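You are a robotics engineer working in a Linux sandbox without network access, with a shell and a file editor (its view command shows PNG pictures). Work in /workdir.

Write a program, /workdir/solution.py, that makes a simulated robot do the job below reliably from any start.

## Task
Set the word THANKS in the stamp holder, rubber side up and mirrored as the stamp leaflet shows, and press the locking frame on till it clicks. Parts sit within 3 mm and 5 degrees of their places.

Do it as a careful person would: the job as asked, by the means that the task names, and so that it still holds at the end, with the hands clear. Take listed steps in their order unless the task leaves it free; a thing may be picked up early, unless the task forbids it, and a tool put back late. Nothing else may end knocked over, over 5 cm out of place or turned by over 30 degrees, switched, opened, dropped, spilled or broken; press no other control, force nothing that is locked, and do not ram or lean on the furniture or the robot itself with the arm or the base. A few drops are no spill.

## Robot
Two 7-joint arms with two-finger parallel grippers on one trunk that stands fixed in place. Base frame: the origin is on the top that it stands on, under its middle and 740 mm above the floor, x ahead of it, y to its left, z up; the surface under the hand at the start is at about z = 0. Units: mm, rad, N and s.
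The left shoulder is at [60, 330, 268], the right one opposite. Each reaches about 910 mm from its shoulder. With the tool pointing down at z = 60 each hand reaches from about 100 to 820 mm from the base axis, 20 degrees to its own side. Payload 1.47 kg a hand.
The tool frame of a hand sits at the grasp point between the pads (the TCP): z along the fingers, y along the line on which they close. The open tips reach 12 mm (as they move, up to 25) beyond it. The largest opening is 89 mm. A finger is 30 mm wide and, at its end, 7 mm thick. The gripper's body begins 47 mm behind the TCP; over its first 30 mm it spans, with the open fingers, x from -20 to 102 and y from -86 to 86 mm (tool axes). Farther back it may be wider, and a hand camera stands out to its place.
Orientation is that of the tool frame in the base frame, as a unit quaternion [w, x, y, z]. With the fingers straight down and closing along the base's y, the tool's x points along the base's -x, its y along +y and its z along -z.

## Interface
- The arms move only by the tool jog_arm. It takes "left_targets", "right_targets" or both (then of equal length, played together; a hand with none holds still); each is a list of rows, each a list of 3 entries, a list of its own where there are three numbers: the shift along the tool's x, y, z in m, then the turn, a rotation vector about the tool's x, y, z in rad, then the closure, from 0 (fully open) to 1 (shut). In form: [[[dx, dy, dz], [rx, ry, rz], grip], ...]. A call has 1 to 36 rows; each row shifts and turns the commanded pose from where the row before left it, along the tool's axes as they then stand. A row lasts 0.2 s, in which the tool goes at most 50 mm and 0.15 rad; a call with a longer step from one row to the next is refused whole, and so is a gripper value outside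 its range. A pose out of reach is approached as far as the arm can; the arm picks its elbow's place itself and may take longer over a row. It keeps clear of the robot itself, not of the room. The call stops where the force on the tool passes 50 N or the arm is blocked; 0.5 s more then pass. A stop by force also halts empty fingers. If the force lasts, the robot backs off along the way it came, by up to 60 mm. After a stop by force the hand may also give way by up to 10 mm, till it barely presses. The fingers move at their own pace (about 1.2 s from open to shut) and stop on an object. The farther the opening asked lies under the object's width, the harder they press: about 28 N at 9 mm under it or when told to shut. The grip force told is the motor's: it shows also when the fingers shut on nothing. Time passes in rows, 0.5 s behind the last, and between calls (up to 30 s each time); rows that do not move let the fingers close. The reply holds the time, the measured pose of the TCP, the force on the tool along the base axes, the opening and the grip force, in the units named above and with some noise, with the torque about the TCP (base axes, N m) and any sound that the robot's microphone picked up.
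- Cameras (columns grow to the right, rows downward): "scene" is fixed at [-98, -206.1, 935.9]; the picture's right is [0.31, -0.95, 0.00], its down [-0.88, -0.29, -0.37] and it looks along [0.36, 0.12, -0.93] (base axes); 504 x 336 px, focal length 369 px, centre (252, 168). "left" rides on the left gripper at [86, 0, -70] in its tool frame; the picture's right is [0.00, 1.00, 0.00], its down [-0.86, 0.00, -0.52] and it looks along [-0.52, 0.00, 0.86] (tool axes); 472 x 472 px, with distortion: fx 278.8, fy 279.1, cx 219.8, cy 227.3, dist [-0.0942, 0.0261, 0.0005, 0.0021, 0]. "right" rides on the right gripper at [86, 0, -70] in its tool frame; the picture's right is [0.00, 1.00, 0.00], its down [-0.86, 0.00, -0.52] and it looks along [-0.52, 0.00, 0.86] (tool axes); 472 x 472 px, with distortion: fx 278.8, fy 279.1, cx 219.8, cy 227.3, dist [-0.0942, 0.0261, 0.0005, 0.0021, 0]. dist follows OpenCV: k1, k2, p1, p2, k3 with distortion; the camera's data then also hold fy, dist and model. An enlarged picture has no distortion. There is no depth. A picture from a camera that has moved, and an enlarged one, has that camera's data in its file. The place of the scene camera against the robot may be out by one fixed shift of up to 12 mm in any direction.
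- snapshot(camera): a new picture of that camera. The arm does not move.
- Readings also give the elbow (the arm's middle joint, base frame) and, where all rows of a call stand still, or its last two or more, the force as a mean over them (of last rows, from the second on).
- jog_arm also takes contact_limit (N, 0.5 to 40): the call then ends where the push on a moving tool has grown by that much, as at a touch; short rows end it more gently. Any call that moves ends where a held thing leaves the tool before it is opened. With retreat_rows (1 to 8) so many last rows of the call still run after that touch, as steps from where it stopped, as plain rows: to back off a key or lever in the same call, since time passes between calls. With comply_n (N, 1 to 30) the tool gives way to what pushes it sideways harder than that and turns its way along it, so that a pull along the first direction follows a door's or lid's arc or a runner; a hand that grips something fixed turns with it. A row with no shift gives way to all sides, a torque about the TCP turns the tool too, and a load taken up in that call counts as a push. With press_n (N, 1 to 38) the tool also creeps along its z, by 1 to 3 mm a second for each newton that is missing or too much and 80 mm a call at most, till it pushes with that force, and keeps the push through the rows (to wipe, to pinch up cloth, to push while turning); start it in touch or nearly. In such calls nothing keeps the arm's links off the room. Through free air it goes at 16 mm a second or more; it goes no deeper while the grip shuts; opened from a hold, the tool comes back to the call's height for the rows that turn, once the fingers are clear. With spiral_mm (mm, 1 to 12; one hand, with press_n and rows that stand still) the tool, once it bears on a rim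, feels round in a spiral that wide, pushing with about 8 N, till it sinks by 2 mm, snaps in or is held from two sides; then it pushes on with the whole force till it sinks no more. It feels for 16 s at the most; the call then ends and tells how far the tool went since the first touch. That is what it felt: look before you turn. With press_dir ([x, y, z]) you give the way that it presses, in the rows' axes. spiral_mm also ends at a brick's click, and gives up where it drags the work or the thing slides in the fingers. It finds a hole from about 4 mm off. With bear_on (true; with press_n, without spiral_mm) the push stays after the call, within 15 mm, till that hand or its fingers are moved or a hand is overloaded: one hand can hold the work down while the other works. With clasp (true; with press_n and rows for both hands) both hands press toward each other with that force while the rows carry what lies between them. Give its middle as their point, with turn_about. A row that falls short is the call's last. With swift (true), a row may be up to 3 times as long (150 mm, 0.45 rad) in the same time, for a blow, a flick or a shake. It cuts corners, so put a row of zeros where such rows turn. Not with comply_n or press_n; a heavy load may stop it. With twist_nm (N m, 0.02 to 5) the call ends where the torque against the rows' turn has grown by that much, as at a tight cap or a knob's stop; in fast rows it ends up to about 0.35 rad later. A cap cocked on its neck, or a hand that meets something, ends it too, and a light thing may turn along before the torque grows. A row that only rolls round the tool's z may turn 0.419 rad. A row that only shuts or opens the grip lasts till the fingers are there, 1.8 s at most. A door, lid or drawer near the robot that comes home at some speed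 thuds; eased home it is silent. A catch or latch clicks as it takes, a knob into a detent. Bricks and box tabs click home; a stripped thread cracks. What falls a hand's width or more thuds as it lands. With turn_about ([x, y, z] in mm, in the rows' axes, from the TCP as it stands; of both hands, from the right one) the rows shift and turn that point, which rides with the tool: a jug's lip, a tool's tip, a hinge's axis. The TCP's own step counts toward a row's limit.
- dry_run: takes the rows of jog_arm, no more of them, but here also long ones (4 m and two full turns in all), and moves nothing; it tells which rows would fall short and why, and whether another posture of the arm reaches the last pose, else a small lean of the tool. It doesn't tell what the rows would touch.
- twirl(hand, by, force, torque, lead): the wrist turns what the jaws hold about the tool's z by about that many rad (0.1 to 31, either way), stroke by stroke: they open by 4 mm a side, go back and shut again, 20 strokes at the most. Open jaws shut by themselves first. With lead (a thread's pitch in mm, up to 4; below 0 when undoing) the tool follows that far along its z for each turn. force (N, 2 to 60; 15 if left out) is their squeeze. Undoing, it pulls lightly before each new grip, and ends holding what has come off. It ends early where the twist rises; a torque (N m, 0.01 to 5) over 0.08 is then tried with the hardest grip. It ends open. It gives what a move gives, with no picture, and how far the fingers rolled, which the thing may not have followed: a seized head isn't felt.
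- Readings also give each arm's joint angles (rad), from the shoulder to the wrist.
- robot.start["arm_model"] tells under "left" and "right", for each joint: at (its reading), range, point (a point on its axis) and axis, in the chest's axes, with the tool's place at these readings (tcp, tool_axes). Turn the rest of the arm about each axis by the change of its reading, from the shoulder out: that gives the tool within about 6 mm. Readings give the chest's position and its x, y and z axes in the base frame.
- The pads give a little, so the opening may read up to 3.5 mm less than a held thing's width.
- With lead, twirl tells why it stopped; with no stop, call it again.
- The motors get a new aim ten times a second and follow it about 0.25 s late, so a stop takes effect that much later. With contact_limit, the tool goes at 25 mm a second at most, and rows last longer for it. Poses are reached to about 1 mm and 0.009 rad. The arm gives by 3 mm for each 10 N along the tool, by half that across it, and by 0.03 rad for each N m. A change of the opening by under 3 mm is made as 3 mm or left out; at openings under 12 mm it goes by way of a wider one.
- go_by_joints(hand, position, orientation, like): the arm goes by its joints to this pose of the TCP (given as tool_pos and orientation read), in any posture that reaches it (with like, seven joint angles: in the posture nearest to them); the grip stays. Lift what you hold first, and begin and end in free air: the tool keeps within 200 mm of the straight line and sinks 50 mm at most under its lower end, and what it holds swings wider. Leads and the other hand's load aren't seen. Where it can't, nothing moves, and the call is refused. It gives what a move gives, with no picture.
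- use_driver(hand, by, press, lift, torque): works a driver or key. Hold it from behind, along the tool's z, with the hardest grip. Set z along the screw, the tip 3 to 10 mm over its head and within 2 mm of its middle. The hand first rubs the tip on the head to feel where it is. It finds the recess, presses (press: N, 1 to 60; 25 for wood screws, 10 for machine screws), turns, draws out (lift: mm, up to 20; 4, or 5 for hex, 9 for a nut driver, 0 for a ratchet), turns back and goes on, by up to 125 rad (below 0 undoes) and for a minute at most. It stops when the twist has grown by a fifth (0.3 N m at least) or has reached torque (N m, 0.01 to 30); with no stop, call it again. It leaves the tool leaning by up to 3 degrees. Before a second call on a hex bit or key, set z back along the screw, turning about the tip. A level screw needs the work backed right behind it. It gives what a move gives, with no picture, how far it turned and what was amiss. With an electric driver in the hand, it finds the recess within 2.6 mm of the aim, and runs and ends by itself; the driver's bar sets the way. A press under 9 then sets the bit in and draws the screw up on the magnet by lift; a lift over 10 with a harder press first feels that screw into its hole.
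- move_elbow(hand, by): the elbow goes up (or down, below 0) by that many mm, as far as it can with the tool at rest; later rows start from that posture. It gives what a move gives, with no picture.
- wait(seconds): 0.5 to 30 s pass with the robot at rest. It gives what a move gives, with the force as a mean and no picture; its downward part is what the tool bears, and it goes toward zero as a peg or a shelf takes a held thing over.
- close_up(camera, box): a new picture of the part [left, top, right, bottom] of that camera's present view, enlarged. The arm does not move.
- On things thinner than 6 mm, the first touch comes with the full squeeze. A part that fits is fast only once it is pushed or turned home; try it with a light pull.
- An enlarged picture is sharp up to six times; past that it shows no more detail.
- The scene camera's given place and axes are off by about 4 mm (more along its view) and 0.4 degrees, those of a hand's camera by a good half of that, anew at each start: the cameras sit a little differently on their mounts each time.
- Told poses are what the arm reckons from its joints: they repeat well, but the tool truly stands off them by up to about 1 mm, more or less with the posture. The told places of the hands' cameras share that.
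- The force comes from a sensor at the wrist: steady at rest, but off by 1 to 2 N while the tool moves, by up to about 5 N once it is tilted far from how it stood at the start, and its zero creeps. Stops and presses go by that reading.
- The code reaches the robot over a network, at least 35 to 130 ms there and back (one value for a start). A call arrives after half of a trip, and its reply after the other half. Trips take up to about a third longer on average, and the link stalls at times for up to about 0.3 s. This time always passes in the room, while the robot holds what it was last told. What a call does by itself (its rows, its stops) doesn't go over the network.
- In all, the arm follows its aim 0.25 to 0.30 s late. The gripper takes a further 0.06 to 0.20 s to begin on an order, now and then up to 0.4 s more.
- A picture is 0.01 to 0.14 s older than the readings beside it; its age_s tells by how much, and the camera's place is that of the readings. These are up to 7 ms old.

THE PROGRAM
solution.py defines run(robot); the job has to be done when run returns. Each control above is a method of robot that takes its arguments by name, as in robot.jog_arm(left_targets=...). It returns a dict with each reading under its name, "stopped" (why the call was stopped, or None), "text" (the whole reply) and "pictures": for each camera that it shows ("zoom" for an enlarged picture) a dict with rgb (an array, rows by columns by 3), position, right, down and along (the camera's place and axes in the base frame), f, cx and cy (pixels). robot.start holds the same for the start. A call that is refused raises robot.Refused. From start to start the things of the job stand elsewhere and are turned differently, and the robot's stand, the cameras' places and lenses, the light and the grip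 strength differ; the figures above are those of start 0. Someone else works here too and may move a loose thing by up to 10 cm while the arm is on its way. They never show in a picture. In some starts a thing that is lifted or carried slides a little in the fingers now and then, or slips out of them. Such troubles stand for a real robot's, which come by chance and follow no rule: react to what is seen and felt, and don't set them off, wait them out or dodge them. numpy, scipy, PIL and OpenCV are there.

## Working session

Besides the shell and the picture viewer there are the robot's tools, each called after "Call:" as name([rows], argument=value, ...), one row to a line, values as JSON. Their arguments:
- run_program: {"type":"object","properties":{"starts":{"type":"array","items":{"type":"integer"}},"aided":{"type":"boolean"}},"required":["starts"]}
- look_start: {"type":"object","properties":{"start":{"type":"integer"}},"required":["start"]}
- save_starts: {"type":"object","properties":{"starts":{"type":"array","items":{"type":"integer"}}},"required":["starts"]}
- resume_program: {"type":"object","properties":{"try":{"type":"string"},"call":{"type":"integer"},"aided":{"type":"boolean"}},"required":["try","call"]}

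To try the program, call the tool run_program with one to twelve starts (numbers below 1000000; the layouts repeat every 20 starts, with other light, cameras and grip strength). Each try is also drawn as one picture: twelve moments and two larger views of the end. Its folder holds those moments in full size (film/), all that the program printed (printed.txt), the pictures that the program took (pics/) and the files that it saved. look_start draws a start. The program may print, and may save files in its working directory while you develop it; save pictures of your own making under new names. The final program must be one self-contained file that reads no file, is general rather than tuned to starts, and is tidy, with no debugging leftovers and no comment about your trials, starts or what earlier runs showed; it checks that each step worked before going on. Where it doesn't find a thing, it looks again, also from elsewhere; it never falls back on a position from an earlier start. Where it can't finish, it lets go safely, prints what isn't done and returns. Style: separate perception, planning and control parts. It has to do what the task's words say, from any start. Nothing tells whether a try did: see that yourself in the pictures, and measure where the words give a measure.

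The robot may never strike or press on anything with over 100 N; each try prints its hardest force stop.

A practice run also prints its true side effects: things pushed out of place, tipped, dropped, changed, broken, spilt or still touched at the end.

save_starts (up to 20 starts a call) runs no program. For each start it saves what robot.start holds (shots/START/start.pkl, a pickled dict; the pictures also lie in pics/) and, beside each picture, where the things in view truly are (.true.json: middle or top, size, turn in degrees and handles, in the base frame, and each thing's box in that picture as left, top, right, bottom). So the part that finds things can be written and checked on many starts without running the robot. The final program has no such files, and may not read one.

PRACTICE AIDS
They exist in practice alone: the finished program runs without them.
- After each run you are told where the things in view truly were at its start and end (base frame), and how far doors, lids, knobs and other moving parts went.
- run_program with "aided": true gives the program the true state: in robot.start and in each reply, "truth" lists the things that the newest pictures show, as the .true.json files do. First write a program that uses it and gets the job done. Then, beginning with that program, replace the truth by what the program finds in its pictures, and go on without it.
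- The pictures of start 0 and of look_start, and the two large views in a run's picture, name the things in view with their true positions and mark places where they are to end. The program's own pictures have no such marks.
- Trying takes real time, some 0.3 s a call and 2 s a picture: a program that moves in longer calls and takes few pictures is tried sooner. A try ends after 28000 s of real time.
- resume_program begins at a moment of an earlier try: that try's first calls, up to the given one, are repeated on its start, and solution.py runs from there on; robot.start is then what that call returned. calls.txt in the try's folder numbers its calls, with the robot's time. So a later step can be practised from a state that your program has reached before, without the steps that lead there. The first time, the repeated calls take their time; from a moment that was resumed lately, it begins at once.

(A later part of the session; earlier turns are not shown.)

```bash
cd /workdir/dev; cat src/p7_job.py
```

```text
# ======================================================================================
# The job
# ======================================================================================

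class Hand:
    """An arm, its camera and what it holds."""

    def __init__(self, link, side):
        self.side = side
        self.arm = Arm(link, side)
        self.camera = Camera(self.arm, link.readings['pictures'][side])
        chest = pose(np.transpose(link.readings['chest axes']), link.readings['chest position'])
        self.model = ArmModel(link.readings['arm_model'][side], chest, self.camera.mount)
        self.outward = np.sign(self.model.shoulder[1])
        self.parked = False
        self.holding = self.purpose = self.taken_from = self.part_in_tool = self.part_in_camera = None

    @property
    def shape(self):
        return FRAME if self.holding is FRAME else PEG

    @property
    def part(self):
        return self.arm.tool @ self.part_in_tool

    def tool_for(self, part):
        return part @ inverse(self.part_in_tool)

    def grip(self, name, part, purpose):
        """Take note that the fingers have shut on a part in a pose."""
        self.holding, self.purpose, self.taken_from = name, purpose, part
        self.part_in_tool, self.part_in_camera = squared(inverse(self.arm.tool) @ part), None

    def load(self):
        """Points on what the hand holds, in the tool's frame."""
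        boxes = [] if self.holding is None else self.shape.solids(self.part_in_tool)
        return np.vstack([np.zeros((0, 3))] + [box.skin(8) for box in boxes])

    def feel(self):
        """Notice if the fingers have lost what they held."""
        self.arm.rest()
        if self.arm.opening < 12:
            self.holding = None


class Job:
    # The camera's place, the point that it looks at, and by how many degrees it is turned about the vertical.
    VIEWPOINTS = [((185, -70, 470), (385, -10, 0), 0), ((200, 60, 400), (350, 140, 0), 0),
                  ((200, -200, 400), (385, -240, 0), 0), ((280, 170, 300), (370, 300, 0), 0),
                  ((190, 0, 360), (140, 0, 0), -60)]
    # For each of four sides from which to look at a point: azimuths and tilts to try, in degrees.
    SIDES = [((125, 31), (125, 15), (100, 10)), ((40, 0), (25, 12)), ((-45, 10), (-30, 0)), ((-130, 15), (-110, 5))]
    PARKING = {WORKER: pose(tool_axes(120 * DEG), (330, -450, 250)), HELPER: pose(tool_axes(0), (-110, 660, 330))}
    DITHER = [(0, 0), (0, 0), (0.5, 0), (-0.5, 0), (0, 0.5), (0, -0.5)]
    HOVER = 55.0
    STEPS_PER_PART, MISHAPS_IN_A_ROW = 50, 8

    def __init__(self, robot):
        self.link = Link(robot)
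        self.hands = {side: Hand(self.link, side) for side in (WORKER, HELPER)}
        self.worker = self.hands[WORKER]
        self.scene = Scene()
        self.planner = Planner(self.scene, {side: hand.model for side, hand in self.hands.items()})
        self.moved_aside, self.mishaps = set(), 0
        self.word_checked = self.locked = False

    # ---- Moving about

    def park(self, hand):
        if not hand.parked and not self.go(hand, self.PARKING[hand.side]):
            raise Mishap(f'the {hand.side} arm found no way to its parking place')
        hand.parked = True

    def go(self, hand, goal, then=()):
        """Go up, across and down to a pose from which further ones are in reach; False if there is no such way."""
        arm = hand.arm
        if np.isinf(hand.model.strain(hand.model.posture(goal))) or not all(map(arm.has_posture_for, [*then, goal])):
            return False
        router = self.planner.router(hand.side, arm.opening, hand.load())
        while len(router.declined) < 10 and (route := router.route(arm.tool, arm.joints, goal)):
            leg = self.drive(hand, route, router.legs(route, arm.ROWS_PER_CALL))
            if leg is not None:
                note('  leg declined', leg, [(s.by_joints, s.pose[:3, 3].round()) for s in route])  # DEV
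                router.declined.append((route[leg].joints, route[leg + 1].joints))
            elif arm.reaches([goal, *then]):
                arm.travel(goal)
                return True
            else:
                break
        note('no route', hand.side, goal[:3, 3], arm.joints); dump('route', vars(self.scene), hand.side, arm.tool, arm.joints, goal, arm.opening, hand.load())  # DEV
        return False

    def drive(self, hand, route, legs):
        """Take a route if a dry run finds it clear; returns the index of a leg that the robot declines, or None."""
        arm = hand.arm
        blocked = arm.first_blocked([at for leg in legs for at in leg])
        if blocked is not None:
            return [index for index, leg in enumerate(legs) for _ in leg][blocked]
        hand.parked = False
        for index, stop in enumerate(route[1:]):
            if not stop.by_joints:
                arm.travel(stop.pose)
            elif not arm.swing(stop.pose, stop.joints):
                return index
        return None

    def bring_in(self, hand):
        """Make room for a hand, and get its camera ready."""
        for other in self.hands.values():
            if other is not hand:
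                self.park(other)
        if hand.camera.mount_fix is None and self.scene.holder is not None:
            self.calibrate(hand)

    def back_off(self):
        """Draw both hands back from the shelf, and raise the elbows."""
        for hand in self.hands.values():
            arm = hand.arm
            goal = lifted_to(shifted(arm.tool, X * min(0.0, 290 - arm.tool[0, 3])), 290)
            for joints in hand.model.retreat(arm.joints, goal):
                arm.swing(hand.model.forward(joints)[0], joints)

    # ---- Looking

    def viewpoints(self):
        """Take the working hand from one viewpoint over the table to the next; with each mishap they shift a little."""
        hand = self.worker
        self.bring_in(hand)
        if hand.holding is None:
            hand.arm.set_opening(WIDEST)
        shift = min(8 * self.mishaps, 30) * turn(Z * 2.4 * self.mishaps) @ X
        for position, point, spin in self.VIEWPOINTS:
            tool = hand.camera.tool_for(position + shift, np.subtract(point, position), turn(Z * spin * DEG) @ Y)
            if self.go(hand, tool):
                hand.arm.rest()
                yield hand.camera

    def survey(self):
        """Look anew for all that is not in a hand, from as many viewpoints as it takes."""
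        scene = self.scene
        held = {hand.holding for hand in self.hands.values()}
        missing = {BOARD, LEAFLET, HOLDER, FRAME, *WORD} - scene.seated - held
        if self.worker.camera.mount_fix is not None and scene.leaflet is not None:
            missing -= {BOARD, LEAFLET}
        sightings = {}
        for camera in self.viewpoints():
            missing -= self.find_furniture(camera, missing)
            if missing & {BOARD, LEAFLET, HOLDER}:
                continue
            if camera.mount_fix is None:
                self.calibrate(self.worker)
                scene.leaflet = None
                return self.survey()
            for letter, fit in self.find_pegs(camera, missing):
                if fit.support > sightings.get(letter, 0.0):
                    sightings[letter], scene.loose[letter] = fit.support, fit.pose
            missing -= {letter for letter, support in sightings.items() if support > SURE_PEG}
            note('survey', {k: middle_of(v).round() for k, v in scene.loose.items()}, scene.holder[:3, 3], len(missing))  # DEV
            if not missing:
                break
        for letter in missing & set(scene.loose) - set(sightings):
            del scene.loose[letter]
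        if missing & {BOARD, LEAFLET, HOLDER}:
            raise Mishap('the board, the leaflet or the holder was not found')
        if FRAME in missing:
            self.seek_frame()

    def circle(self, hand, point, height):
        """Take a hand's camera to four sides of a point, one after the other."""
        hand.arm.set_opening(WIDEST)
        ahead = heading(point - hand.model.shoulder)
        for side in self.SIDES:
            turns = (tool_axes(ahead - hand.outward * azimuth * DEG, tilt * DEG) for azimuth, tilt in side)
            if any(self.go(hand, hand.camera.tool_facing(point, axes, height)) for axes in turns):
                hand.arm.rest()
                yield hand.camera

    def seek_frame(self):
        """Look from all sides for a frame that does not lie face up on the mat."""
        scene = self.scene
        scene.frame = None
        for along in (0, 180, -180) if self.worker.holding is None else ():
            centre = apply(scene.board, (along, 20, MAT_TOP))
            views = [camera.look() for camera in self.circle(self.worker, centre, 260)]
            dump('fallen', [pack(view) for view in views], centre, vars(scene), self.link.readings.get('truth'))  # DEV
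            if len(views) > 1 and (fit := find_fallen_frame(views, centre, scene)):
                scene.frame = fit.pose
                return

    def find_furniture(self, camera, wanted):
        """Look for the larger ones of the wanted things, and return those found."""
        scene, view, found = self.scene, camera.look(), set()
        if BOARD in wanted:
            if (board := find_board(view, (280, 0))) is None:
                return found
            scene.board = board
            camera.balance = camera.balance * white_balance(view, board)
            found.add(BOARD)
        if LEAFLET in wanted and (leaflet := find_leaflet(view, scene.board)) is not None:
            scene.leaflet = leaflet
            found.add(LEAFLET)
        if HOLDER in wanted:
            for guess in (scene.holder, find_bar(view, holder_pattern(scene.seated), HOLDER_HEIGHT, scene.board)):
                if guess is not None and self.refit_holder([camera.look(guess[:3, 3], 110)], guess, (), ROUGHLY_LEVEL):
                    found.add(HOLDER)
                    break
        if FRAME in wanted:
            for guess in (scene.frame, find_bar(view, PATTERNS[FRAME], FRAME_HEIGHT, scene.board)):
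                if guess is not None and self.refit_frame([camera.look(guess[:3, 3], 110)], guess, 0.8):
                    found.add(FRAME)
                    break
        return found

    def refit_holder(self, views, guess, blockers=(), freedom=NEAR_LEVEL):
        """Fit the holder near a guess, by its own edges or by the heads of the full row; False if it is not there."""
        scene = self.scene
        guess = on_mat(guess)
        pegs = [box for letter in scene.seated for box in PEG.solids(guess @ seat(letter), 1.5)]
        options = [(HOLDER, [*blockers, *pegs, *scene.blockers([HOLDER, BOARD, *scene.seated])], 0.78, 60)]
        if len(scene.seated) == len(WORD):
            options.append((ROW, blockers, 0.62, 200))
        for shape, hiding, least_support, least_count in options:
            fit = track(views, shape, guess, hiding, freedom, least_support + 0.14)
            for view in views[:1 + (shape is ROW)]: snap(view, [(shape, fit.pose)], hiding)  # DEV
            note('holder', shape is ROW, fit.pose[:3, 3], turn_vector(fit.pose) / DEG, round(fit.support, 2), fit.count)  # DEV
            if fit.support > least_support and fit.count > least_count:
                scene.holder = fit.pose
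                return True
        return False

    def refit_frame(self, views, guess, least_support):
        """Fit the frame near a guess; False if it is not there."""
        scene, blockers = self.scene, self.scene.blockers([FRAME, BOARD])
        fit = track(views, FRAME, guess, blockers, ROUGHLY_LEVEL if lies_flat(guess) else ANY_WAY, least_support + 0.1)
        snap(views[0], [(FRAME, fit.pose)], blockers); note('frame', apply(fit.pose, FRAME_MIDDLE), fit.pose[:3, 2], round(fit.support, 2), fit.count, round(scene.frame_gap(fit.pose), 1))  # DEV
        if fit.support > least_support and fit.count > 200 and abs(scene.frame_gap(fit.pose)) < 3.5:
            scene.frame = fit.pose
            return True
        return False

    def find_pegs(self, camera, wanted):
        """Look for the wanted pegs; gives a letter with a fit for each sighting, till there is a sure one."""
        scene = self.scene
        letters = [letter for letter in WORD if letter in wanted]
        tiles = [camera.look((x, y, 0), 135) for x in (130, 370) for y in (-300, -100, 100, 300) if letters]
        for tile in tiles:
            tile.blockers += LEAFLET.solids(scene.leaflet)

        def on_table(points):
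            return (points[:, 0] > 0) & (points[:, 0] < 560) & (np.abs(points[:, 1]) < 460)

        def unlikeliness(spot):
            """Wood looks much like some of the paints, so spots on the holder come last."""
            return HOLDER.solids(scene.holder)[0].distance(spot[1]) < 4, -spot[0]

        for letter in letters:
            spots = [spot for tile in tiles for spot in paint_spots(tile, letter, 22, on_table)]
            tried = []
            for _, point in sorted(spots, key=unlikeliness):
                if len(tried) < 12 and all(np.linalg.norm(point - other) > 20 for other in tried):
                    tried.append(point)
                    view = camera.look(point, 48)
                    dump('peg', pack(view), letter, point, vars(scene))  # DEV
                    if fit := find_peg(view, letter, point, scene):
                        yield letter, fit
                        if fit.support > SURE_PEG:
                            break

    def calibrate(self, hand):
        """Find how a hand's camera truly sits on its mount, by looking at the holder from four sides."""
        scene, camera, views, fits = self.scene, hand.camera, [], []
        top = apply(scene.holder, (0, 0, HOLDER_HEIGHT))
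        for _ in self.circle(hand, top, 200):
            view = camera.look(top, 100)
            view.blockers += scene.blockers([HOLDER, BOARD])
            fit = track([view], HOLDER, scene.holder, freedom=ROUGHLY_LEVEL)
            note('calib', fit.pose[:3, 3], fit.support)  # DEV
            if fit.support > 0.7:
                views.append(view)
                fits.append(fit)
        if len(views) < 3:
            raise Mishap(f'the {hand.side} camera did not see the holder from enough sides')
        camera.mount_fix, holder = solve_mount(views, fits)
        note('mount', camera.mount_fix[:3, 3], turn_vector(camera.mount_fix) / DEG, holder[:3, 3])  # DEV
        scene.holder = on_mat(holder)
        camera.balance = camera.balance * white_balance(camera.look(), scene.board)

    # ---- Taking and setting down

    def hover(self, grasps, part):
        """Bring a hand over the first of some grasps that the arm can reach, and return that grasp."""
        for grasp in itertools.islice(grasps, 200):
            hand, tool = self.hands[grasp.hand], part @ grasp.tool
            self.bring_in(hand)
            above = shifted(tool, Z * self.HOVER)
            if abs(hand.arm.opening - grasp.opening) > 3:
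< truncated lines 299-431 >
...r_rim(height):
            return shifted(seat_now(), Z * (depth + height))

        def height():
            return apply(inverse(seat_now()), hand.part[:3, 3])[2]

        if arm.move(hand.tool_for(over_rim(4)), 5, contact_limit=4):
            arm.rise(6)
        for dither in self.DITHER:
            self.look_at_holder(hand)
            self.line_up(hand, over_rim(2) @ pose(at=(*dither, 0)), corners, tolerance)
            arm.move(shifted(arm.tool, -Z * (height() + 2)), 2, contact_limit=3.5)
            note('PLUNGE', dither, apply(inverse(seat_now()), hand.part[:3, 3]))  # DEV
            if 3 < height() < depth - 3:
                arm.move(shifted(arm.tool, -Z * (height() + 2)), 2, contact_limit=8)
                note('PUSH', apply(inverse(seat_now()), hand.part[:3, 3]))  # DEV
            if height() < 5:
                return True
            arm.rise(depth + 4 - height())
        return False

    # ---- The steps

    def fetch(self, letter):
        """Pick a letter's peg up; where it or its pocket is hemmed in, pick a neighbour up to move that aside."""
        scene, loose = self.scene, self.scene.loose
        if letter not in loose:
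            raise Mishap(f'the {letter} was not found')
        if later := [other for other in WORD[WORD.index(letter):] if other in scene.seated]:
            letter = later[-1]
            scene.seated.remove(letter)
            loose[letter] = scene.holder @ seat(letter)
        if self.take_peg(letter, due=not later):
            return
        dump('nograsp', vars(self.scene), letter, dict(self.planner.ruled_out))  # DEV
        self.planner.ruled_out.clear()
        for other in self.planner.neighbours(letter):
            if other not in self.moved_aside:
                self.moved_aside.add(other)
                if other is FRAME:
                    return self.fetch_frame(due=False)
                if self.take_peg(other, due=False):
                    return
        raise Mishap(f'no grasp was found for the {letter}')

    def take_peg(self, letter, due):
        """Pick a peg up after a close look; False if there is no grasp for it."""
        scene = self.scene
        for _ in range(4):
            peg = scene.loose[letter]
            purpose, grasp = self.hover_for(self.planner.peg_grasps(letter, due), peg)
            if grasp is None:
                return False
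            view = self.hands[grasp.hand].camera.look(middle_of(peg), 40)
            dump('peg', pack(view), letter, middle_of(peg), vars(scene))  # DEV
            fit = find_peg(view, letter, middle_of(peg), scene, peg)
            if fit is None:
                raise Mishap(f'the {letter} is no longer where it was')
            seen = fit.pose
            if letter in SAME_UPSIDE_DOWN or not stands(seen):
                seen = min((seen, seen @ HALF_TURN), key=lambda at: gap(at, peg)[1])
            scene.loose[letter] = seen
            note('hover', letter, purpose, grasp.hand, 'tip', apply(grasp.tool, (0, 0, 25)), 'tool z', (seen @ grasp.tool)[:3, 2], seen[:3, 3], gap(seen, peg), round(fit.support, 2)); snap(view, [(PEG, seen)])  # DEV
            if is_near(seen, peg, 6, 12) and np.isfinite(self.planner.hand_cost(
                    grasp.hand, seen @ grasp.tool, grasp.opening, self.planner.relief([letter]))):
                self.take(letter, grasp, seen, purpose)
                return True
        raise Mishap(f'the {letter} could not be pinned down')

    def insert_peg(self, hand):
        """Lower the held peg into its pocket, let go of it and see that it sits."""
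        letter, scene = hand.holding, self.scene

        def seat_now():
            return self.planner.seated_pose(letter, inverse(hand.part_in_tool))

        if not self.go(hand, hand.tool_for(shifted(seat_now(), Z * 44)), then=[hand.tool_for(seat_now())]):
            hand.purpose = 'stand'
            return
        self.look_at_holder(hand)
        room = self.planner.room_in_row(letter, inverse(hand.part_in_tool))
        note('room', room, self.planner.foot_seen(inverse(hand.part_in_tool)))  # DEV
        if room < 0.8:
            hand.purpose = 'stand'
            return
        hand.arm.travel(hand.tool_for(shifted(seat_now(), Z * 40)))
        if not self.sink_in(hand, seat_now, POCKET_DEPTH, PEG_CORNERS[:8:2], 0.17):
            hand.purpose = 'stand'
            return
        self.let_go(hand)
        scene.seated.add(letter)
        self.moved_aside.clear()
        self.check_seats([letter])

    def check_seats(self, letters):
        """See from where the hand is that pegs sit in their pockets."""
        scene, camera = self.scene, self.worker.camera
        views = [camera.look(apply(scene.holder, (0, 0, HOLDER_HEIGHT)), 100)]
        views += [camera.look(middle_of(scene.holder @ seat(letter)), 35) for letter in letters]
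        if not self.refit_holder(views, scene.holder):
            self.word_checked = False
        astray = {letter for letter, view in zip(letters, views[1:]) if not is_seated(view, letter, scene)}
        if astray:
            dump('seat', pack(views[0]), pack(views[1]), vars(scene), letters[0])  # DEV
            scene.seated -= astray
            raise Mishap(f'not properly in the holder: {", ".join(sorted(astray))}')

    def check_word(self):
        """Look along the whole row before the frame goes on."""
        hand, scene = self.worker, self.scene
        self.bring_in(hand)
        hand.arm.set_opening(WIDEST)
        top = apply(scene.holder, (0, 0, HOLDER_HEIGHT))
        if not self.go(hand, hand.camera.tool_facing(top, scene.holder[:3, :3] @ tool_axes(np.pi), 200)):
            raise Mishap('there is no way to look at the word')
        hand.arm.rest()
        self.check_seats(WORD)
        self.word_checked = True

    def fetch_frame(self, due):
        """Pick the frame up after a close look; where the fingers have no room for that, drag it clear."""
        scene = self.scene
        if scene.frame is None:
            raise Mishap('the frame was not found')
        if lies_flat(scene.frame) and scene.frame[2, 2] < 0:
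            self.bring_in(self.hands[HELPER])
        for _ in range(3):
            frame = scene.frame
            purpose, grasp = self.hover_for(self.planner.frame_grasps(frame, due), frame)
            if grasp is None:
                self.planner.ruled_out.clear()
                raise Mishap('no grasp was found for the frame')
            note('hover frame', purpose, grasp.hand, grasp.tool[:3, 3], grasp.opening)  # DEV
            if not self.refit_frame([self.hands[grasp.hand].camera.look(frame[:3, 3], 110)], frame, 0.7):
                raise Mishap('the frame is no longer where it was')
            if is_near(scene.frame, frame, 5, 5):
                return self.drag_frame(grasp) if purpose == 'drag' else self.take(FRAME, grasp, scene.frame, purpose)
        raise Mishap('the frame could not be pinned down')

    def drag_frame(self, hook):
        """Put the shut fingertips into the frame's window and draw it aside."""
        arm, frame = self.hands[hook.hand].arm, self.scene.frame
        tool = frame @ hook.tool
        arm.travel(tool @ pose(at=-Z * 28))
        arm.move(tool, 4, contact_limit=4)
        note('HOOK', gap(arm.tool, tool), hook.tool[:3, 3])  # DEV
        if gap(arm.tool, tool)[0] < 3:
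            arm.follow(self.planner.drag(frame, tool), contact_limit=8)
        else:
            self.planner.rule_out(hook.hand, tool, 8, 9)
        arm.move(arm.tool @ pose(at=-Z * 30))
        self.word_checked = False
        self.take_stock()

    def hand_over(self, giver):
        """Turn the frame face up by passing it to the other hand."""
        taker = next(hand for hand in self.hands.values() if hand is not giver)
        back, width = pose(at=-Z * 70), 2 * FRAME_HALF[1]
        giver.purpose = 'lay'
        taker.arm.set_opening(width + 24)
        giving, taking = self.planner.meeting(giver.side, giver.part_in_tool)
        if not (self.go(giver, giving @ back, then=[giving]) and self.go(taker, taking @ back, then=[taking])):
            raise Mishap('the hands found no way to meet')
        giver.arm.travel(giving)
        self.check_hold(giver)
        taking = giver.arm.tool @ inverse(giving) @ self.planner.meeting(giver.side, giver.part_in_tool)[1]
        if not taker.arm.move(taking, 5, contact_limit=5):
            taker.arm.set_opening(0)
        passed = abs(taker.arm.opening - width) < 4
        leaver = giver if passed else taker
        note('PASSED', passed, taker.arm.opening)  # DEV
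        if passed:
            taker.grip(FRAME, giver.part, 'lay')
            taker.taken_from, giver.holding = giver.taken_from, None
        leaver.arm.set_opening(width + 24)
        leaver.arm.travel(leaver.arm.tool @ back @ back)
        taker.arm.travel(taker.arm.tool @ pose(at=-Z * 40))

    def lay_frame_on(self, hand):
        """Lower the held frame around the pegs and let go of it."""
        scene, depth = self.scene, PEG_BODY_TOP - POCKET_DEPTH + 1.5

        def seat_now():
            at = scene.holder @ FRAME_SEAT
            return at if hand.part_in_tool[0, 0] < 0 else at @ HALF_TURN

        hand.purpose = 'lay'
        if not self.go(hand, hand.tool_for(shifted(seat_now(), Z * (depth + 20))), then=[hand.tool_for(seat_now())]):
            return
        self.check_hold(hand)
        hand.arm.travel(hand.tool_for(shifted(seat_now(), Z * (depth + 18))))
        if self.sink_in(hand, seat_now, depth, FRAME_CORNERS, 0.3):
            scene.frame = hand.part
            self.let_go(hand)

    def press_frame(self):
        """Press on both long sides of the frame with the fingertips till it clicks."""
        scene, hand = self.scene, self.worker
        arm, clicks = hand.arm, self.link.clicks

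        def pressing():
            height = FRAME_HEIGHT + finger_reach(PRESS_OPENING)
            return scene.holder @ FRAME_SEAT @ pose(tool_axes(np.pi), (0, 0, height))

        def look():
            arm.rest()
            views = [hand.camera.look(apply(scene.holder, (x, 0, HOLDER_HEIGHT)), 55) for x in (-45, 45)]
            dump('frameon', [pack(view) for view in views], vars(scene))  # DEV
            if not (self.refit_holder(views, scene.holder)
                    and self.refit_frame(views, scene.holder @ FRAME_SEAT, 0.65) and scene.frame_height() < 6):
                raise Mishap('the frame does not lie around the pegs')
            note('frame height', scene.frame_height())  # DEV

        arm.set_opening(WIDEST)
        above = shifted(pressing(), Z * 70)
        if is_near(arm.tool, above, 70, 30):
            arm.travel(above)
        elif not self.go(hand, above, then=[pressing()]):
            raise Mishap('the frame is out of reach')
        look()
        arm.set_opening(PRESS_OPENING)
        arm.travel(shifted(pressing(), Z * 28))
        arm.move(shifted(pressing(), -Z * 3), 3, contact_limit=4)
        note('TOUCH frame', apply(inverse(pressing()), arm.tool[:3, 3]))  # DEV
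        if gap(arm.tool, pressing())[0] > 7:
            raise Mishap('the fingers did not come down on the frame')
        for force in (24, 28, 33, 38):
            arm.jog(arm.rows([arm.tool] * 8), press_n=force)
            note('PRESS', force, apply(inverse(pressing()), arm.tool[:3, 3]), self.link.clicks)  # DEV
            if self.link.clicks > clicks:
                break
        arm.rise(70)
        arm.set_opening(WIDEST)
        self.locked = self.link.clicks > clicks
        look()
        if not self.locked:
            raise Mishap('the frame did not click')

    # ---- The whole

    def advance(self):
        """Take the next step toward the finished stamp."""
        scene = self.scene
        hand = next((hand for hand in self.hands.values() if hand.holding is not None), None)
        letter = next((letter for letter in WORD if letter not in scene.seated), None)
        if hand and hand.purpose == 'flip':
            self.hand_over(hand)
        elif hand and hand.purpose != 'insert':
            self.set_down(hand)
        elif hand:
            (self.lay_frame_on if hand.holding is FRAME else self.insert_peg)(hand)
        elif letter:
            self.fetch(letter)
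        elif not self.word_checked:
            self.check_word()
        elif scene.frame_height() > 6:
            self.fetch_frame(due=True)
        else:
            self.press_frame()

    def lift_hands(self):
        for hand in self.hands.values():
            hand.feel()
            if hand.arm.tool[2, 3] < CARRY_HEIGHTS[0]:
                hand.arm.rise(CARRY_HEIGHTS[0] - hand.arm.tool[2, 3])

    def take_stock(self):
        """Get clear of the things, and see where they are now."""
        self.lift_hands()
        for hand in self.hands.values():
            if hand.holding is FRAME:
                self.set_down(hand)
        self.survey()

    def work(self):
        """Go on step by step, and take stock after each mishap, till the frame is locked or nothing helps."""
        self.back_off()
        steps = collections.Counter()
        while (not self.locked and self.mishaps < self.MISHAPS_IN_A_ROW
               and steps[len(self.scene.seated)] < self.STEPS_PER_PART):
            try:
                if self.mishaps or not steps:
                    self.take_stock()
                steps[len(self.scene.seated)] += 1
                self.advance()
                self.mishaps = 0
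            except Mishap as mishap:
                note('MISHAP', mishap)  # DEV
                print(f'Looking again: {mishap}')
                self.mishaps += 1

    def empty_hands(self):
        """Put down what is still held: on a free place, or else on whatever lies under it."""
        self.lift_hands()
        for hand in self.hands.values():
            if hand.holding is not None:
                hand.purpose = 'drop'
                try:
                    self.set_down(hand)
                except Mishap:
                    hand.arm.move(shifted(hand.arm.tool, -Z * hand.arm.tool[2, 3]), 5, contact_limit=4)
                    self.let_go(hand)

    def withdraw(self):
        """Take the hands away from the stamp."""
        self.lift_hands()
        for hand in self.hands.values():
            self.park(hand)

    def report(self):
        if unset := [letter for letter in WORD if letter not in self.scene.seated]:
            print(f'Not done: these letters are not set: {", ".join(unset)}.')
        if self.locked:
            print('The word is set and the frame has clicked on.')
        else:
            print('Not done: the frame has not clicked on.')


def run(robot):
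    job = Job(robot)
    for stage in (job.work, job.empty_hands, job.withdraw):
        try:
            stage()
        except Exception as error:  # whatever went wrong, the hands still have to let go and get clear
            import traceback; traceback.print_exc()  # DEV
            print(f'Stopped: {error}')
    job.report()
```

```bash
cd /workdir/dev; sed -n 296,435p src/p7_job.py; cat src/p6_control.py
```

```text
            self.bring_in(hand)
            above = shifted(tool, Z * self.HOVER)
            if abs(hand.arm.opening - grasp.opening) > 3:
                hand.arm.set_opening(grasp.opening)
            near = is_near(hand.arm.tool, above, 25, 20) and hand.arm.reaches([above, tool])
            if near and not hand.arm.move(above) or self.go(hand, above, then=[tool]):
                hand.arm.rest()
                return grasp
            note('  out of reach', grasp.hand, tool[:3, 3], tool[:3, 2])  # DEV
            self.planner.rule_out(grasp.hand, tool, 5, 3)
        return None

    def hover_for(self, choices, part):
        """Of (purpose, grasps) pairs, the first purpose for which a hand gets over the part, with that grasp."""
        for purpose, grasps in choices:
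            if grasp := self.hover(grasps, part):
                return purpose, grasp
        return None, None

    def take(self, name, grasp, part, purpose):
        """Come down on a part from above, grip it and lift it."""
        hand, tool = self.hands[grasp.hand], part @ grasp.tool
        arm = hand.arm
        arm.travel(shifted(tool, Z * 42))
        if arm.move(tool, 5, contact_limit=5):
            self.planner.rule_out(grasp.hand, tool, 12, 9)
            raise Mishap('the fingers met something on their way down')
        arm.set_opening(0)
        if not -4.5 < arm.opening - grasp.width < 3.5:
            shut_to = arm.opening
            arm.set_opening(max(grasp.opening, shut_to + 8))
            raise Mishap(f'the fingers shut to {shut_to} mm')
        hand.grip(name, part, purpose)
        if name is FRAME:
            self.scene.frame = None
        else:
            del self.scene.loose[name]
        arm.rise(self.HOVER)
        self.check_hold(hand)

    def check_hold(self, hand):
        """See how the held part lies in the fingers now; returns the views taken of it."""
        hand.feel()
        if hand.holding is None:
            raise Mishap('the part slipped out of the fingers')
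        tool, blockers = hand.arm.tool, self.scene.blockers([BOARD])
        if hand.holding is FRAME:
            shape, toward_camera = FRAME, np.sign(hand.part_in_tool[0, 0])
            views = [hand.camera.look(apply(hand.part, (toward_camera * x, 0, FRAME_HEIGHT)), 42) for x in (55, -20)]
        else:
            shape, blockers = LETTERED[hand.holding], blockers + finger_shade(tool, hand.arm.opening)
            views = [hand.camera.look(middle_of(hand.part), 30)]
        expected = hand.part if hand.part_in_camera is None else views[0].pose @ hand.part_in_camera
        fit = find_held(views, shape, tool, inverse(tool) @ expected, blockers)
        if shape is not FRAME and turned_round(views[0], hand.holding, fit.pose):
            fit = find_held(views, shape, tool, inverse(tool) @ fit.pose @ HALF_TURN, blockers)
        for view in views: snap(view, [(shape, fit.pose)], blockers)  # DEV
        dump('held', [pack(v) for v in views], 'F' if hand.holding is FRAME else hand.holding, tool, inverse(tool) @ expected, vars(self.scene), fit.pose)  # DEV
        note('held', apply(inverse(tool), fit.pose[:3, 3]) - apply(inverse(tool), expected[:3, 3]), turn_vector(inverse(tool) @ fit.pose @ inverse(expected) @ tool) / DEG, round(fit.support, 2), fit.count)  # DEV
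        if fit.support < 0.55:
            hand.purpose = 'drop'
            raise Mishap('the held part does not lie in the fingers as it should')
        hand.part_in_tool, hand.part_in_camera = inverse(tool) @ fit.pose, inverse(views[0].pose) @ fit.pose
        return views

    def let_go(self, hand):
        hand.arm.set_opening(hand.arm.opening + 10)
        hand.holding = None
        hand.arm.rise(self.HOVER)
        hand.arm.rest()

    def lower_and_let_go(self, hand, tool):
        """Bring the tool straight down toward a pose till the held part touches something, and let go."""
        arm = hand.arm
        arm.travel(shifted(tool, Z * 40))
        if not arm.move(shifted(tool, Z * 6), 5, contact_limit=5):
            arm.move(shifted(tool, -Z * 12), 2, contact_limit=4)
        self.let_go(hand)

    def set_down(self, hand):
        """Put the held part down on a free place: a peg as its grasp was meant for, the frame where it came from."""
        name, arm = hand.holding, hand.arm
        self.bring_in(hand)
        if name is FRAME:
            places = self.planner.frame_places(hand.taken_from, over=hand.part_in_tool[2, 2] > 0)
        else:
            grasp = Grasp(hand.side, inverse(hand.part_in_tool), arm.opening, arm.opening + 10)
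            kinds = (False, True) if hand.purpose == 'lay' else (True, False)
            places = itertools.chain.from_iterable(self.planner.places(name, grasp, upright) for upright in kinds)
        for place in itertools.islice(places, 60):
            tool = hand.tool_for(place)
            if self.go(hand, shifted(tool, Z * 45), then=[tool]):
                break
            self.planner.rule_out(hand.side, tool, 12, 9)
        else:
            raise Mishap('no free place is in reach')
        note('set down', hand.purpose, place[:3, 3])  # DEV
        if hand.purpose != 'drop':
            self.check_hold(hand)
        self.lower_and_let_go(hand, hand.tool_for(place))
        if name is FRAME:
            self.scene.frame = place
        else:
            self.scene.loose[name] = settled(place)
            self.planner.laid_at.append(place)

    # ---- Fitting parts together

    def look_at_holder(self, hand):
        """Measure the held part and the holder in the same pictures."""
        views = self.check_hold(hand)
        if hand.holding is not FRAME:
            views.append(hand.camera.look(apply(self.scene.holder, (0, 0, HOLDER_HEIGHT)), 100))
        if not self.refit_holder(views, self.scene.holder, hand.shape.solids(hand.part, 0.7)):
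            raise Mishap('the holder is no longer where it was')

    def line_up(self, hand, goal, corners, tolerance):
        """Bring the held part to a pose, correcting till its corners lie within a tolerance that slowly widens."""
        arm = hand.arm
        for tries in range(14):
            miss = apply(inverse(goal) @ hand.part, corners) - corners
            lateral = np.abs(miss[:, :2]).max()
            if lateral < tolerance * (1 + 0.1 * tries) and np.abs(miss[:, 2]).max() < 0.9:
                break
            target = blend(arm.tool, hand.tool_for(goal), 0.65 if lateral < 1 else 1.0)
            start = lifted_to(shifted(arm.tool, Z * 1.5), target[2, 3])
            if stopped := arm.follow([start, *line(start, lifted_to(target, start[2, 3])), target]):
                raise Mishap(f'the part was stopped while it was lined up: {stopped}')
            arm.rest()
        note('lined up', tries, miss.mean(0), lateral)  # DEV

    def sink_in(self, hand, seat_now, depth, corners, tolerance):
        """Lower the held part into a seat that it has to enter a depth above; False if it keeps landing on the rim."""
        arm = hand.arm

        def over_rim(height):
            return shifted(seat_now(), Z * (depth + height))

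        def height():
            return apply(inverse(seat_now()), hand.part[:3, 3])[2]


# ======================================================================================
# Control
# ======================================================================================

class Mishap(Exception):
    """A step did not work out; the job takes stock and tries again."""


class Refusal(Mishap):
    """The robot would not carry out a call."""


class Link:
    """The robot, with its latest readings."""

    def __init__(self, robot):
        self.robot = robot
        self.readings = dict(robot.start)
        self.clicks = 0

    def call(self, control, **arguments):
        try:
            reply = getattr(self.robot, control)(**arguments)
        except self.robot.Refused as refusal:
            raise Refusal(f'{control} was refused: {refusal}') from refusal
        self.readings.update(reply)
        self.clicks += bool(re.search(r'heard:.*(snap|click)', reply.get('text', '')))
        return reply


class Arm:
    """One arm with its gripper."""

    ROWS_PER_CALL = 36
    WIDEST_TURN = 40 * DEG  # larger turns are made by the joints, so that the wrist is not wound up

    def __init__(self, link, side):
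        self.link, self.side = link, side
        self.closure = 0.0

    def reading(self, name):
        return self.link.readings[f'{self.side}_{name}']

    @property
    def tool(self):
        w, x, y, z = self.reading('orientation')
        return pose(Rotation.from_quat((x, y, z, w)).as_matrix(), self.reading('tool_pos'))

    @property
    def opening(self):
        return self.reading('opening')

    @property
    def joints(self):
        return np.array(self.reading('joint angles'))

    def rows(self, poses):
        """Rows that lead through poses; each makes up for the rounding of the one before."""
        at, rows = self.tool, []
        for target in poses:
            step = inverse(at) @ target
            shift, spin = np.round(step[:3, 3], 1), np.round(turn_vector(step), 4)
            at = at @ pose(turn(spin), shift)
            rows.append([(shift / 1000).tolist(), spin.tolist(), self.closure])
        return rows

    def jog(self, rows, **options):
        reply = self.link.call('jog_arm', **{f'{self.side}_targets': rows}, **options)
        note('  jog', self.side[0], len(rows), options, self.tool[:3, 3], 'q', self.joints, 'F', self.reading('ft_force'), 'op', self.opening, reply['stopped'], extras(reply))  # DEV
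        return reply

    def follow(self, poses, **options):
        """Go through poses; returns why the arm stopped on the way, or None."""
        if poses and gap(self.tool, poses[-1])[1] > self.WIDEST_TURN:
            raise Mishap(f'the {self.side} wrist would have to turn too far')
        rows = self.rows(poses)
        for first in range(0, len(rows), self.ROWS_PER_CALL):
            if stopped := self.jog(rows[first:first + self.ROWS_PER_CALL], **options)['stopped']:
                return stopped
        return None

    def move(self, target, step=ROW_SHIFT, **options):
        return self.follow(line(self.tool, target, step), **options)

    def travel(self, target):
        """Move through free air, unless the tool is as good as there."""
        if not is_near(self.tool, target, 3, 1.5) and (stopped := self.move(target)):
            raise Mishap(f'the {self.side} arm was stopped on its way: {stopped}')

    def rise(self, height):
        """Go straight up; a stop because something has left the fingers doesn't end that."""
        target = shifted(self.tool, Z * height)
        if 'left the tool' in (self.move(target, 25) or ''):
            self.move(target, 25)

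    def swing(self, target, joints):
        """Go by the joints to a pose, in the posture nearest to the given one; False if the robot declines."""
        x, y, z, w = Rotation.from_matrix(target[:3, :3]).as_quat().tolist()
        try:
            reply = self.link.call('go_by_joints', hand=self.side, position=target[:3, 3].tolist(),
                                   orientation=[w, x, y, z], like=joints.tolist())
        except Refusal:
            note('  declined go_by')  # DEV
            return False
        note('  swing', self.side[0], self.tool[:3, 3], 'q', self.joints, self.joints - joints, reply['stopped'], extras(reply))  # DEV
        if reply['stopped']:
            raise Mishap(f'the {self.side} arm was stopped on its way: {reply["stopped"]}')
        return True

    def dry_run(self, poses):
        return self.link.call('dry_run', **{f'{self.side}_targets': self.rows(poses)})['text']

    def reaches(self, poses):
        """Whether the arm can go straight through these poses from its present posture."""
        text = self.dry_run(poses)
        if 'fall short' in text: note('  dry', text[:260])  # DEV
        return 'fall short' not in text

    def first_blocked(self, poses):
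        """The index of the first of some poses on the way to which the arm would meet the robot itself; or None."""
        found = re.search(r'row (\d+): the arm would meet', self.dry_run(poses))
        return found and int(found[1]) - 1

    def has_posture_for(self, target):
        text = self.dry_run([target])
        return 'fall short' not in text or 'another posture' in text

    def set_opening(self, opening):
        self.closure = round(float(np.clip(1 - opening / WIDEST, 0, 1)), 3)
        self.jog(self.rows([self.tool]))

    def rest(self):
        self.link.call('wait', seconds=0.5)


class Camera:
    """A hand's camera, with the corrections found for its mount and its colours."""

    SMALLEST_BOX = 72

    def __init__(self, arm, picture):
        self.arm = arm
        self.mount = inverse(arm.tool) @ View(picture).told
        self.focus = np.array([picture['f'], picture.get('fy', picture['f'])])
        self.centre = np.array([picture['cx'], picture['cy']])
        self.distortion = np.array(picture.get('dist', np.zeros(5)), float)
        self.size = picture['rgb'].shape[0]
        self.mount_fix, self.balance = None, np.ones(3)

    def tool_for(self, position, along, right):
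        """The tool's pose with the camera at a position, looking along a direction."""
        along = unit(np.asarray(along, float))
        down = unit(np.cross(along, right))
        return pose(np.stack([np.cross(down, along), down, along], 1), position) @ inverse(self.mount)

    def tool_facing(self, point, axes, height):
        """The tool's pose with these axes from which a point shows clear of the fingers, so far below the camera."""
        ray = axes @ self.mount[:3, :3] @ (0, -0.25, 1)
        return pose(axes, point + ray * height / ray[2] - axes @ self.mount[:3, 3])

    def look(self, point=None, half=0.0):
        """A view of all that the camera sees, or enlarged to so many mm around a point."""
        box = [0, 0, self.size, self.size]
        if point is not None:
            local = apply(inverse(self.arm.tool @ self.mount), point)
            flat = np.clip(local[:2] / max(local[2], 1.0), -1.2, 1.2)
            bulge = np.polyval([self.distortion[1], self.distortion[0], 1], flat @ flat)
            middle = self.centre + self.focus * flat * bulge
            reach = int(np.clip(half * self.focus[0] / max(local[2], 1.0), self.SMALLEST_BOX / 2, self.size / 2))
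            middle = np.clip(middle.astype(int), reach, self.size - reach)
            box = [*(middle - reach).tolist(), *(middle + reach).tolist()]
        picture = self.arm.link.call('close_up', camera=self.arm.side, box=box)['pictures']['zoom']
        fingers = [finger.placed(self.arm.tool, 0.8) for finger in finger_boxes(self.arm.opening)]
        return View(picture, np.eye(4) if self.mount_fix is None else self.mount_fix, self.balance, fingers)
```

```bash
cd /workdir/dev; sed -n 316,426p src/p5_plan.py; cat t_route2.py t_view.py; ls ../runs/046_start103/ | head -40; cat ../runs/046_start103/printed.txt | cut -c1-220 | head -60
```

```text
        """Purposes and grasps for a loose peg, from those that finish it to those that only get it further."""
        peg = self.scene.loose[letter]
        if due and stands(peg):
            yield 'insert', self.grasps_for_pocket(letter, peg)
        for hand in (WORKER, HELPER):
            yield 'stand', self.grasps_for_moving(hand, letter, peg, upright=True)
            yield 'lay', self.grasps_for_moving(hand, letter, peg, upright=False)

    def grasps_for_pocket(self, letter, peg):
        """Grasps with which a standing peg goes straight into its pocket, the best first.

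        The fingers close across the row, and the camera looks at the pocket from the row's empty side.
        """
        options = [(cost + 0.4 * abs(pitch) + tight, Grasp(WORKER, tool, width, width + spare))
                   for hold in self.pocket_holds(letter) for pitch in range(-15, 26, 5)
                   for cost, tool, width in peg_grips(hold, pitch) for spare, tight in SPARE_OPENINGS
                   if width == 2 * PEG_BODY[1] and cost < 30]

        def own_cost(grasp):
            seen = self.foot_seen(grasp.tool)
            return 25 * (1 - seen) if seen >= 0.55 and self.room_in_row(letter, grasp.tool) >= 2.2 else np.inf

        yield from self.best_grasps(options, peg, self.relief([letter]), own_cost)

    def foot_seen(self, tool):
        """How much of a held peg's foot the camera sees past the fingers; it is what the peg is aimed by."""
        side = np.sign(tool[0, 0]) * PEG_FOOT[0]
        edge = apply(inverse(tool), np.linspace((side, PEG_FOOT[1], 0), (side, PEG_FOOT[1], PEG_SHOULDER), 12))
        edge[:, 1] = np.abs(edge[:, 1])
        eye = self.models[WORKER].mount[:3, 3] * (1, 0, 1)
        return 1 - np.any([box.hides(edge, eye) for box in finger_boxes(2 * PEG_BODY[1])], axis=0).mean()

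    def room_in_row(self, letter, tool):
        """The least gap from the fingers to the holder and the seated pegs, with the held peg in its pocket."""
        at = self.seated_pose(letter, tool) @ tool
        points, grades = self.models[WORKER].skin(round(2 * PEG_BODY[1]))
        points = apply(at, points[grades == 0])
        others = [self.scene.holder @ seat(other) for other in self.scene.seated]
        boxes = HOLDER.solids(self.scene.holder) + [PEG.solids(other)[1] for other in others]
        return min(box.distance(points).min() for box in boxes)

    @staticmethod
    def pocket_holds(letter):
        return BROAD_SIDES if letter in SAME_UPSIDE_DOWN else BROAD_SIDES[:1]

    def seated_pose(self, letter, tool):
        """A peg's pose in its pocket; one that reads the same upside down goes in the way that suits the grasp."""
        at = self.scene.holder @ seat(letter)
        return at @ HALF_TURN if letter in SAME_UPSIDE_DOWN and tool[0, 0] > 0 else at

    def grasps_for_moving(self, hand, letter, peg, upright):
        """Grasps with which a peg can be moved to a free place, to stand or else to lie there, the best first."""
        relief, spots, options = self.relief([letter]), self.free_spots(letter), []
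        points, grades = self.models[hand].skin(30)
        for hold, pitch in itertools.product(range(len(PEG_HOLDS)), range(-180, 180, 5)):
            axes = PEG_HOLDS[hold] @ turn(Y * pitch * DEG)
            rest = self.rest_for(axes, upright)
            turned = [peg[:3, :3] @ axes, rest @ axes]
            leans = [angle_between(option[:, 2], -Z) for option in turned]
            if max(abs(option[2, 1]) for option in turned) > 0.55 or max(leans) > 76 * DEG:
                continue
            sags = [(points @ option[2] - np.take(Relief.MARGINS, grades + 1)).min() for option in turned]
            ends = (shifted(peg, -Z * lowest_of(peg)), resting(rest, np.zeros(3), 0.0))
            effort = 12 * np.square(leans).sum() + 30 * abs(turned[0][2, 1])
            for cost, tool, width in peg_grips(hold, pitch):
                if min(at[2] @ tool[:, 3] + sag for at, sag in zip(ends, sags)) > 0:
                    options += [(cost + effort + tight, Grasp(hand, tool, width, width + spare))
                                for spare, tight in SPARE_OPENINGS]
        misses = collections.Counter()
        for grasp in self.best_grasps(options, peg, relief):
            kind = tuple(np.round(grasp.tool[:3, :3].ravel(), 2))
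            if misses[kind] < 2 and next(self.places(letter, grasp, upright, relief, spots), None) is not None:
                yield grasp
            else:
                misses[kind] += 1

    @staticmethod
    def rest_for(axes, upright):
        """How a peg that is held with these tool axes is let go, with the tool leaning least and no finger under it.

        An upright peg may be let go on an edge of its foot, from where it settles by itself.
        """
        if upright:
            lean = lean_and_azimuth(axes)[0]
            return turn(-unit(lean) * np.clip(np.linalg.norm(lean) - 30 * DEG, 0, 18 * DEG))
        rests = [lying @ turn(Z * roll) for lying in (ON_SIDE, ON_SHOULDER) for roll in (0, np.pi)]
        return min(rests, key=lambda rest: rest[2] @ axes[:, 2] + 3 * abs(rest[2] @ axes[:, 1]))

    def free_spots(self, letter):
        """Flat places with nothing near and well apart from each other, as (cost, point)."""
        grid = np.stack(np.meshgrid(np.arange(130, 460, 12), np.arange(-372, 375, 12), [0.0]), -1).reshape(-1, 3)
        levels = [self.scene.levels_under(grid + 24 * (turn(Z * a) @ X)) for a in np.arange(8) * np.pi / 4]
        grid[:, 2] = np.max(levels, axis=0)
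        others = self.scene.solids([letter, BOARD]) + BOARD.solids(self.scene.board)[1:]
        free = np.min([box.distance(grid + 14 * Z) for box in others]
                      + [np.linalg.norm(grid[:, :2] - middle[:2], axis=1) - radius - 64
                         for middle, radius, _ in self.columns], axis=0)
        costs = 0.4 * np.maximum(0, 60 - free) + 0.04 * np.linalg.norm(grid[:, :2] - (270, -40), axis=1)
        for other, at in self.scene.loose.items():
            if other != letter and not stands(at):
                costs += 0.2 * np.maximum(0, 150 - np.linalg.norm(grid - middle_of(at), axis=1))
        costs[(np.ptp(levels, axis=0) > 0.5) | (grid[:, 2] > MAT_TOP + 1) | (free < 34)] = np.inf
        spots = []
        while np.isfinite(costs.min()):
            spots.append((costs.min(), grid[costs.argmin()]))
            costs[np.linalg.norm(grid - spots[-1][1], axis=1) < 50] = np.inf
        return spots

    def places(self, letter, grasp, upright, relief=None, spots=None):
        """Poses in which a held peg can be let go and is then easy to take again, the best first."""
        relief, spots = relief or self.relief([letter]), spots or self.free_spots(letter)
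from t_view import *
import sys,time
for f in sorted(glob.glob('/workdir/runs/035_start51/route05[4-9].pkl')+glob.glob('/workdir/runs/035_start40/route*.pkl')[:6]):
    sc,side,tool,q,goal,op,ld=load(f)
    job.scene.__dict__.update(sc)
    t=time.time(); r=job.planner.router(side,op,ld); route=r.route(tool,q,goal)
    print(f[-25:],side,tool[:3,3].round(),goal[:3,3].round(),round(time.time()-t,2),route and [(int(s.by_joints),*s.pose[:3,3].round().astype(int).tolist(),round(float(s.joints[6]),1)) for s in route], route and [len(l) for l in r.legs(route,36)])
from dumps import *
import pickle, types
np.set_printoptions(precision=2, suppress=True, linewidth=200)
sol.note=lambda *a: None
def job_for(k):
    st=pickle.load(open('/workdir/shots/%d/start.pkl'%k,'rb'))
    return Job(types.SimpleNamespace(start=st))
job=job_for(0); hand=job.worker
if __name__=='__main__':
    cands=list(Job.VIEWPOINTS)+[((x,y,z),(385,y2,0)) for x in (200,230,260,290) for y,y2 in ((-180,-200),(-230,-260),(-290,-300)) for z in (300,350,400)]
    for position, point in cands:
        goal=hand.camera.tool_for(position, np.subtract(point, position), Y)
        j=hand.model.posture(goal)
        print(position, point, goal[:3,3].round(), j, hand.model.strain(j), j is not None and hand.model.limbs(j).max(0).round(), j is not None and hand.model.limbs(j)[:,1].min().round())
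calls.txt
film
film.png
held008.pkl
log.txt
peg000.pkl
peg001.pkl
peg002.pkl
peg003.pkl
peg004.pkl
peg005.pkl
peg006.pkl
peg007.pkl
pics
printed.txt
route009.pkl
route010.pkl
route011.pkl
route012.pkl
route013.pkl
route014.pkl
route015.pkl
route016.pkl
route017.pkl
route018.pkl
route019.pkl
route020.pkl
route021.pkl
route022.pkl
route023.pkl
route024.pkl
route025.pkl
route026.pkl
route027.pkl
route028.pkl
route029.pkl
route030.pkl
route031.pkl
route032.pkl
route033.pkl
Looking again: no free place is in reach
Looking again: the board, the leaflet or the holder was not found
Looking again: the board, the leaflet or the holder was not found
Looking again: the board, the leaflet or the holder was not found
Looking again: the board, the leaflet or the holder was not found
Looking again: the board, the leaflet or the holder was not found
Looking again: the board, the leaflet or the holder was not found
Looking again: the board, the leaflet or the holder was not found
Traceback (most recent call last):
  File "solution.py", line 2573, in run
    stage()
    ~~~~~^^
  File "solution.py", line 2558, in withdraw
    self.park(hand)
    ~~~~~~~~~^^^^^^
  File "solution.py", line 1892, in park
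    raise Mishap(f'the {hand.side} arm found no way to its parking place')
<run_path>.Mishap: the right arm found no way to its parking place
Stopped: the right arm found no way to its parking place
Not done: these letters are not set: T, H, A, N, K, S.
Not done: the frame has not clicked on.
```

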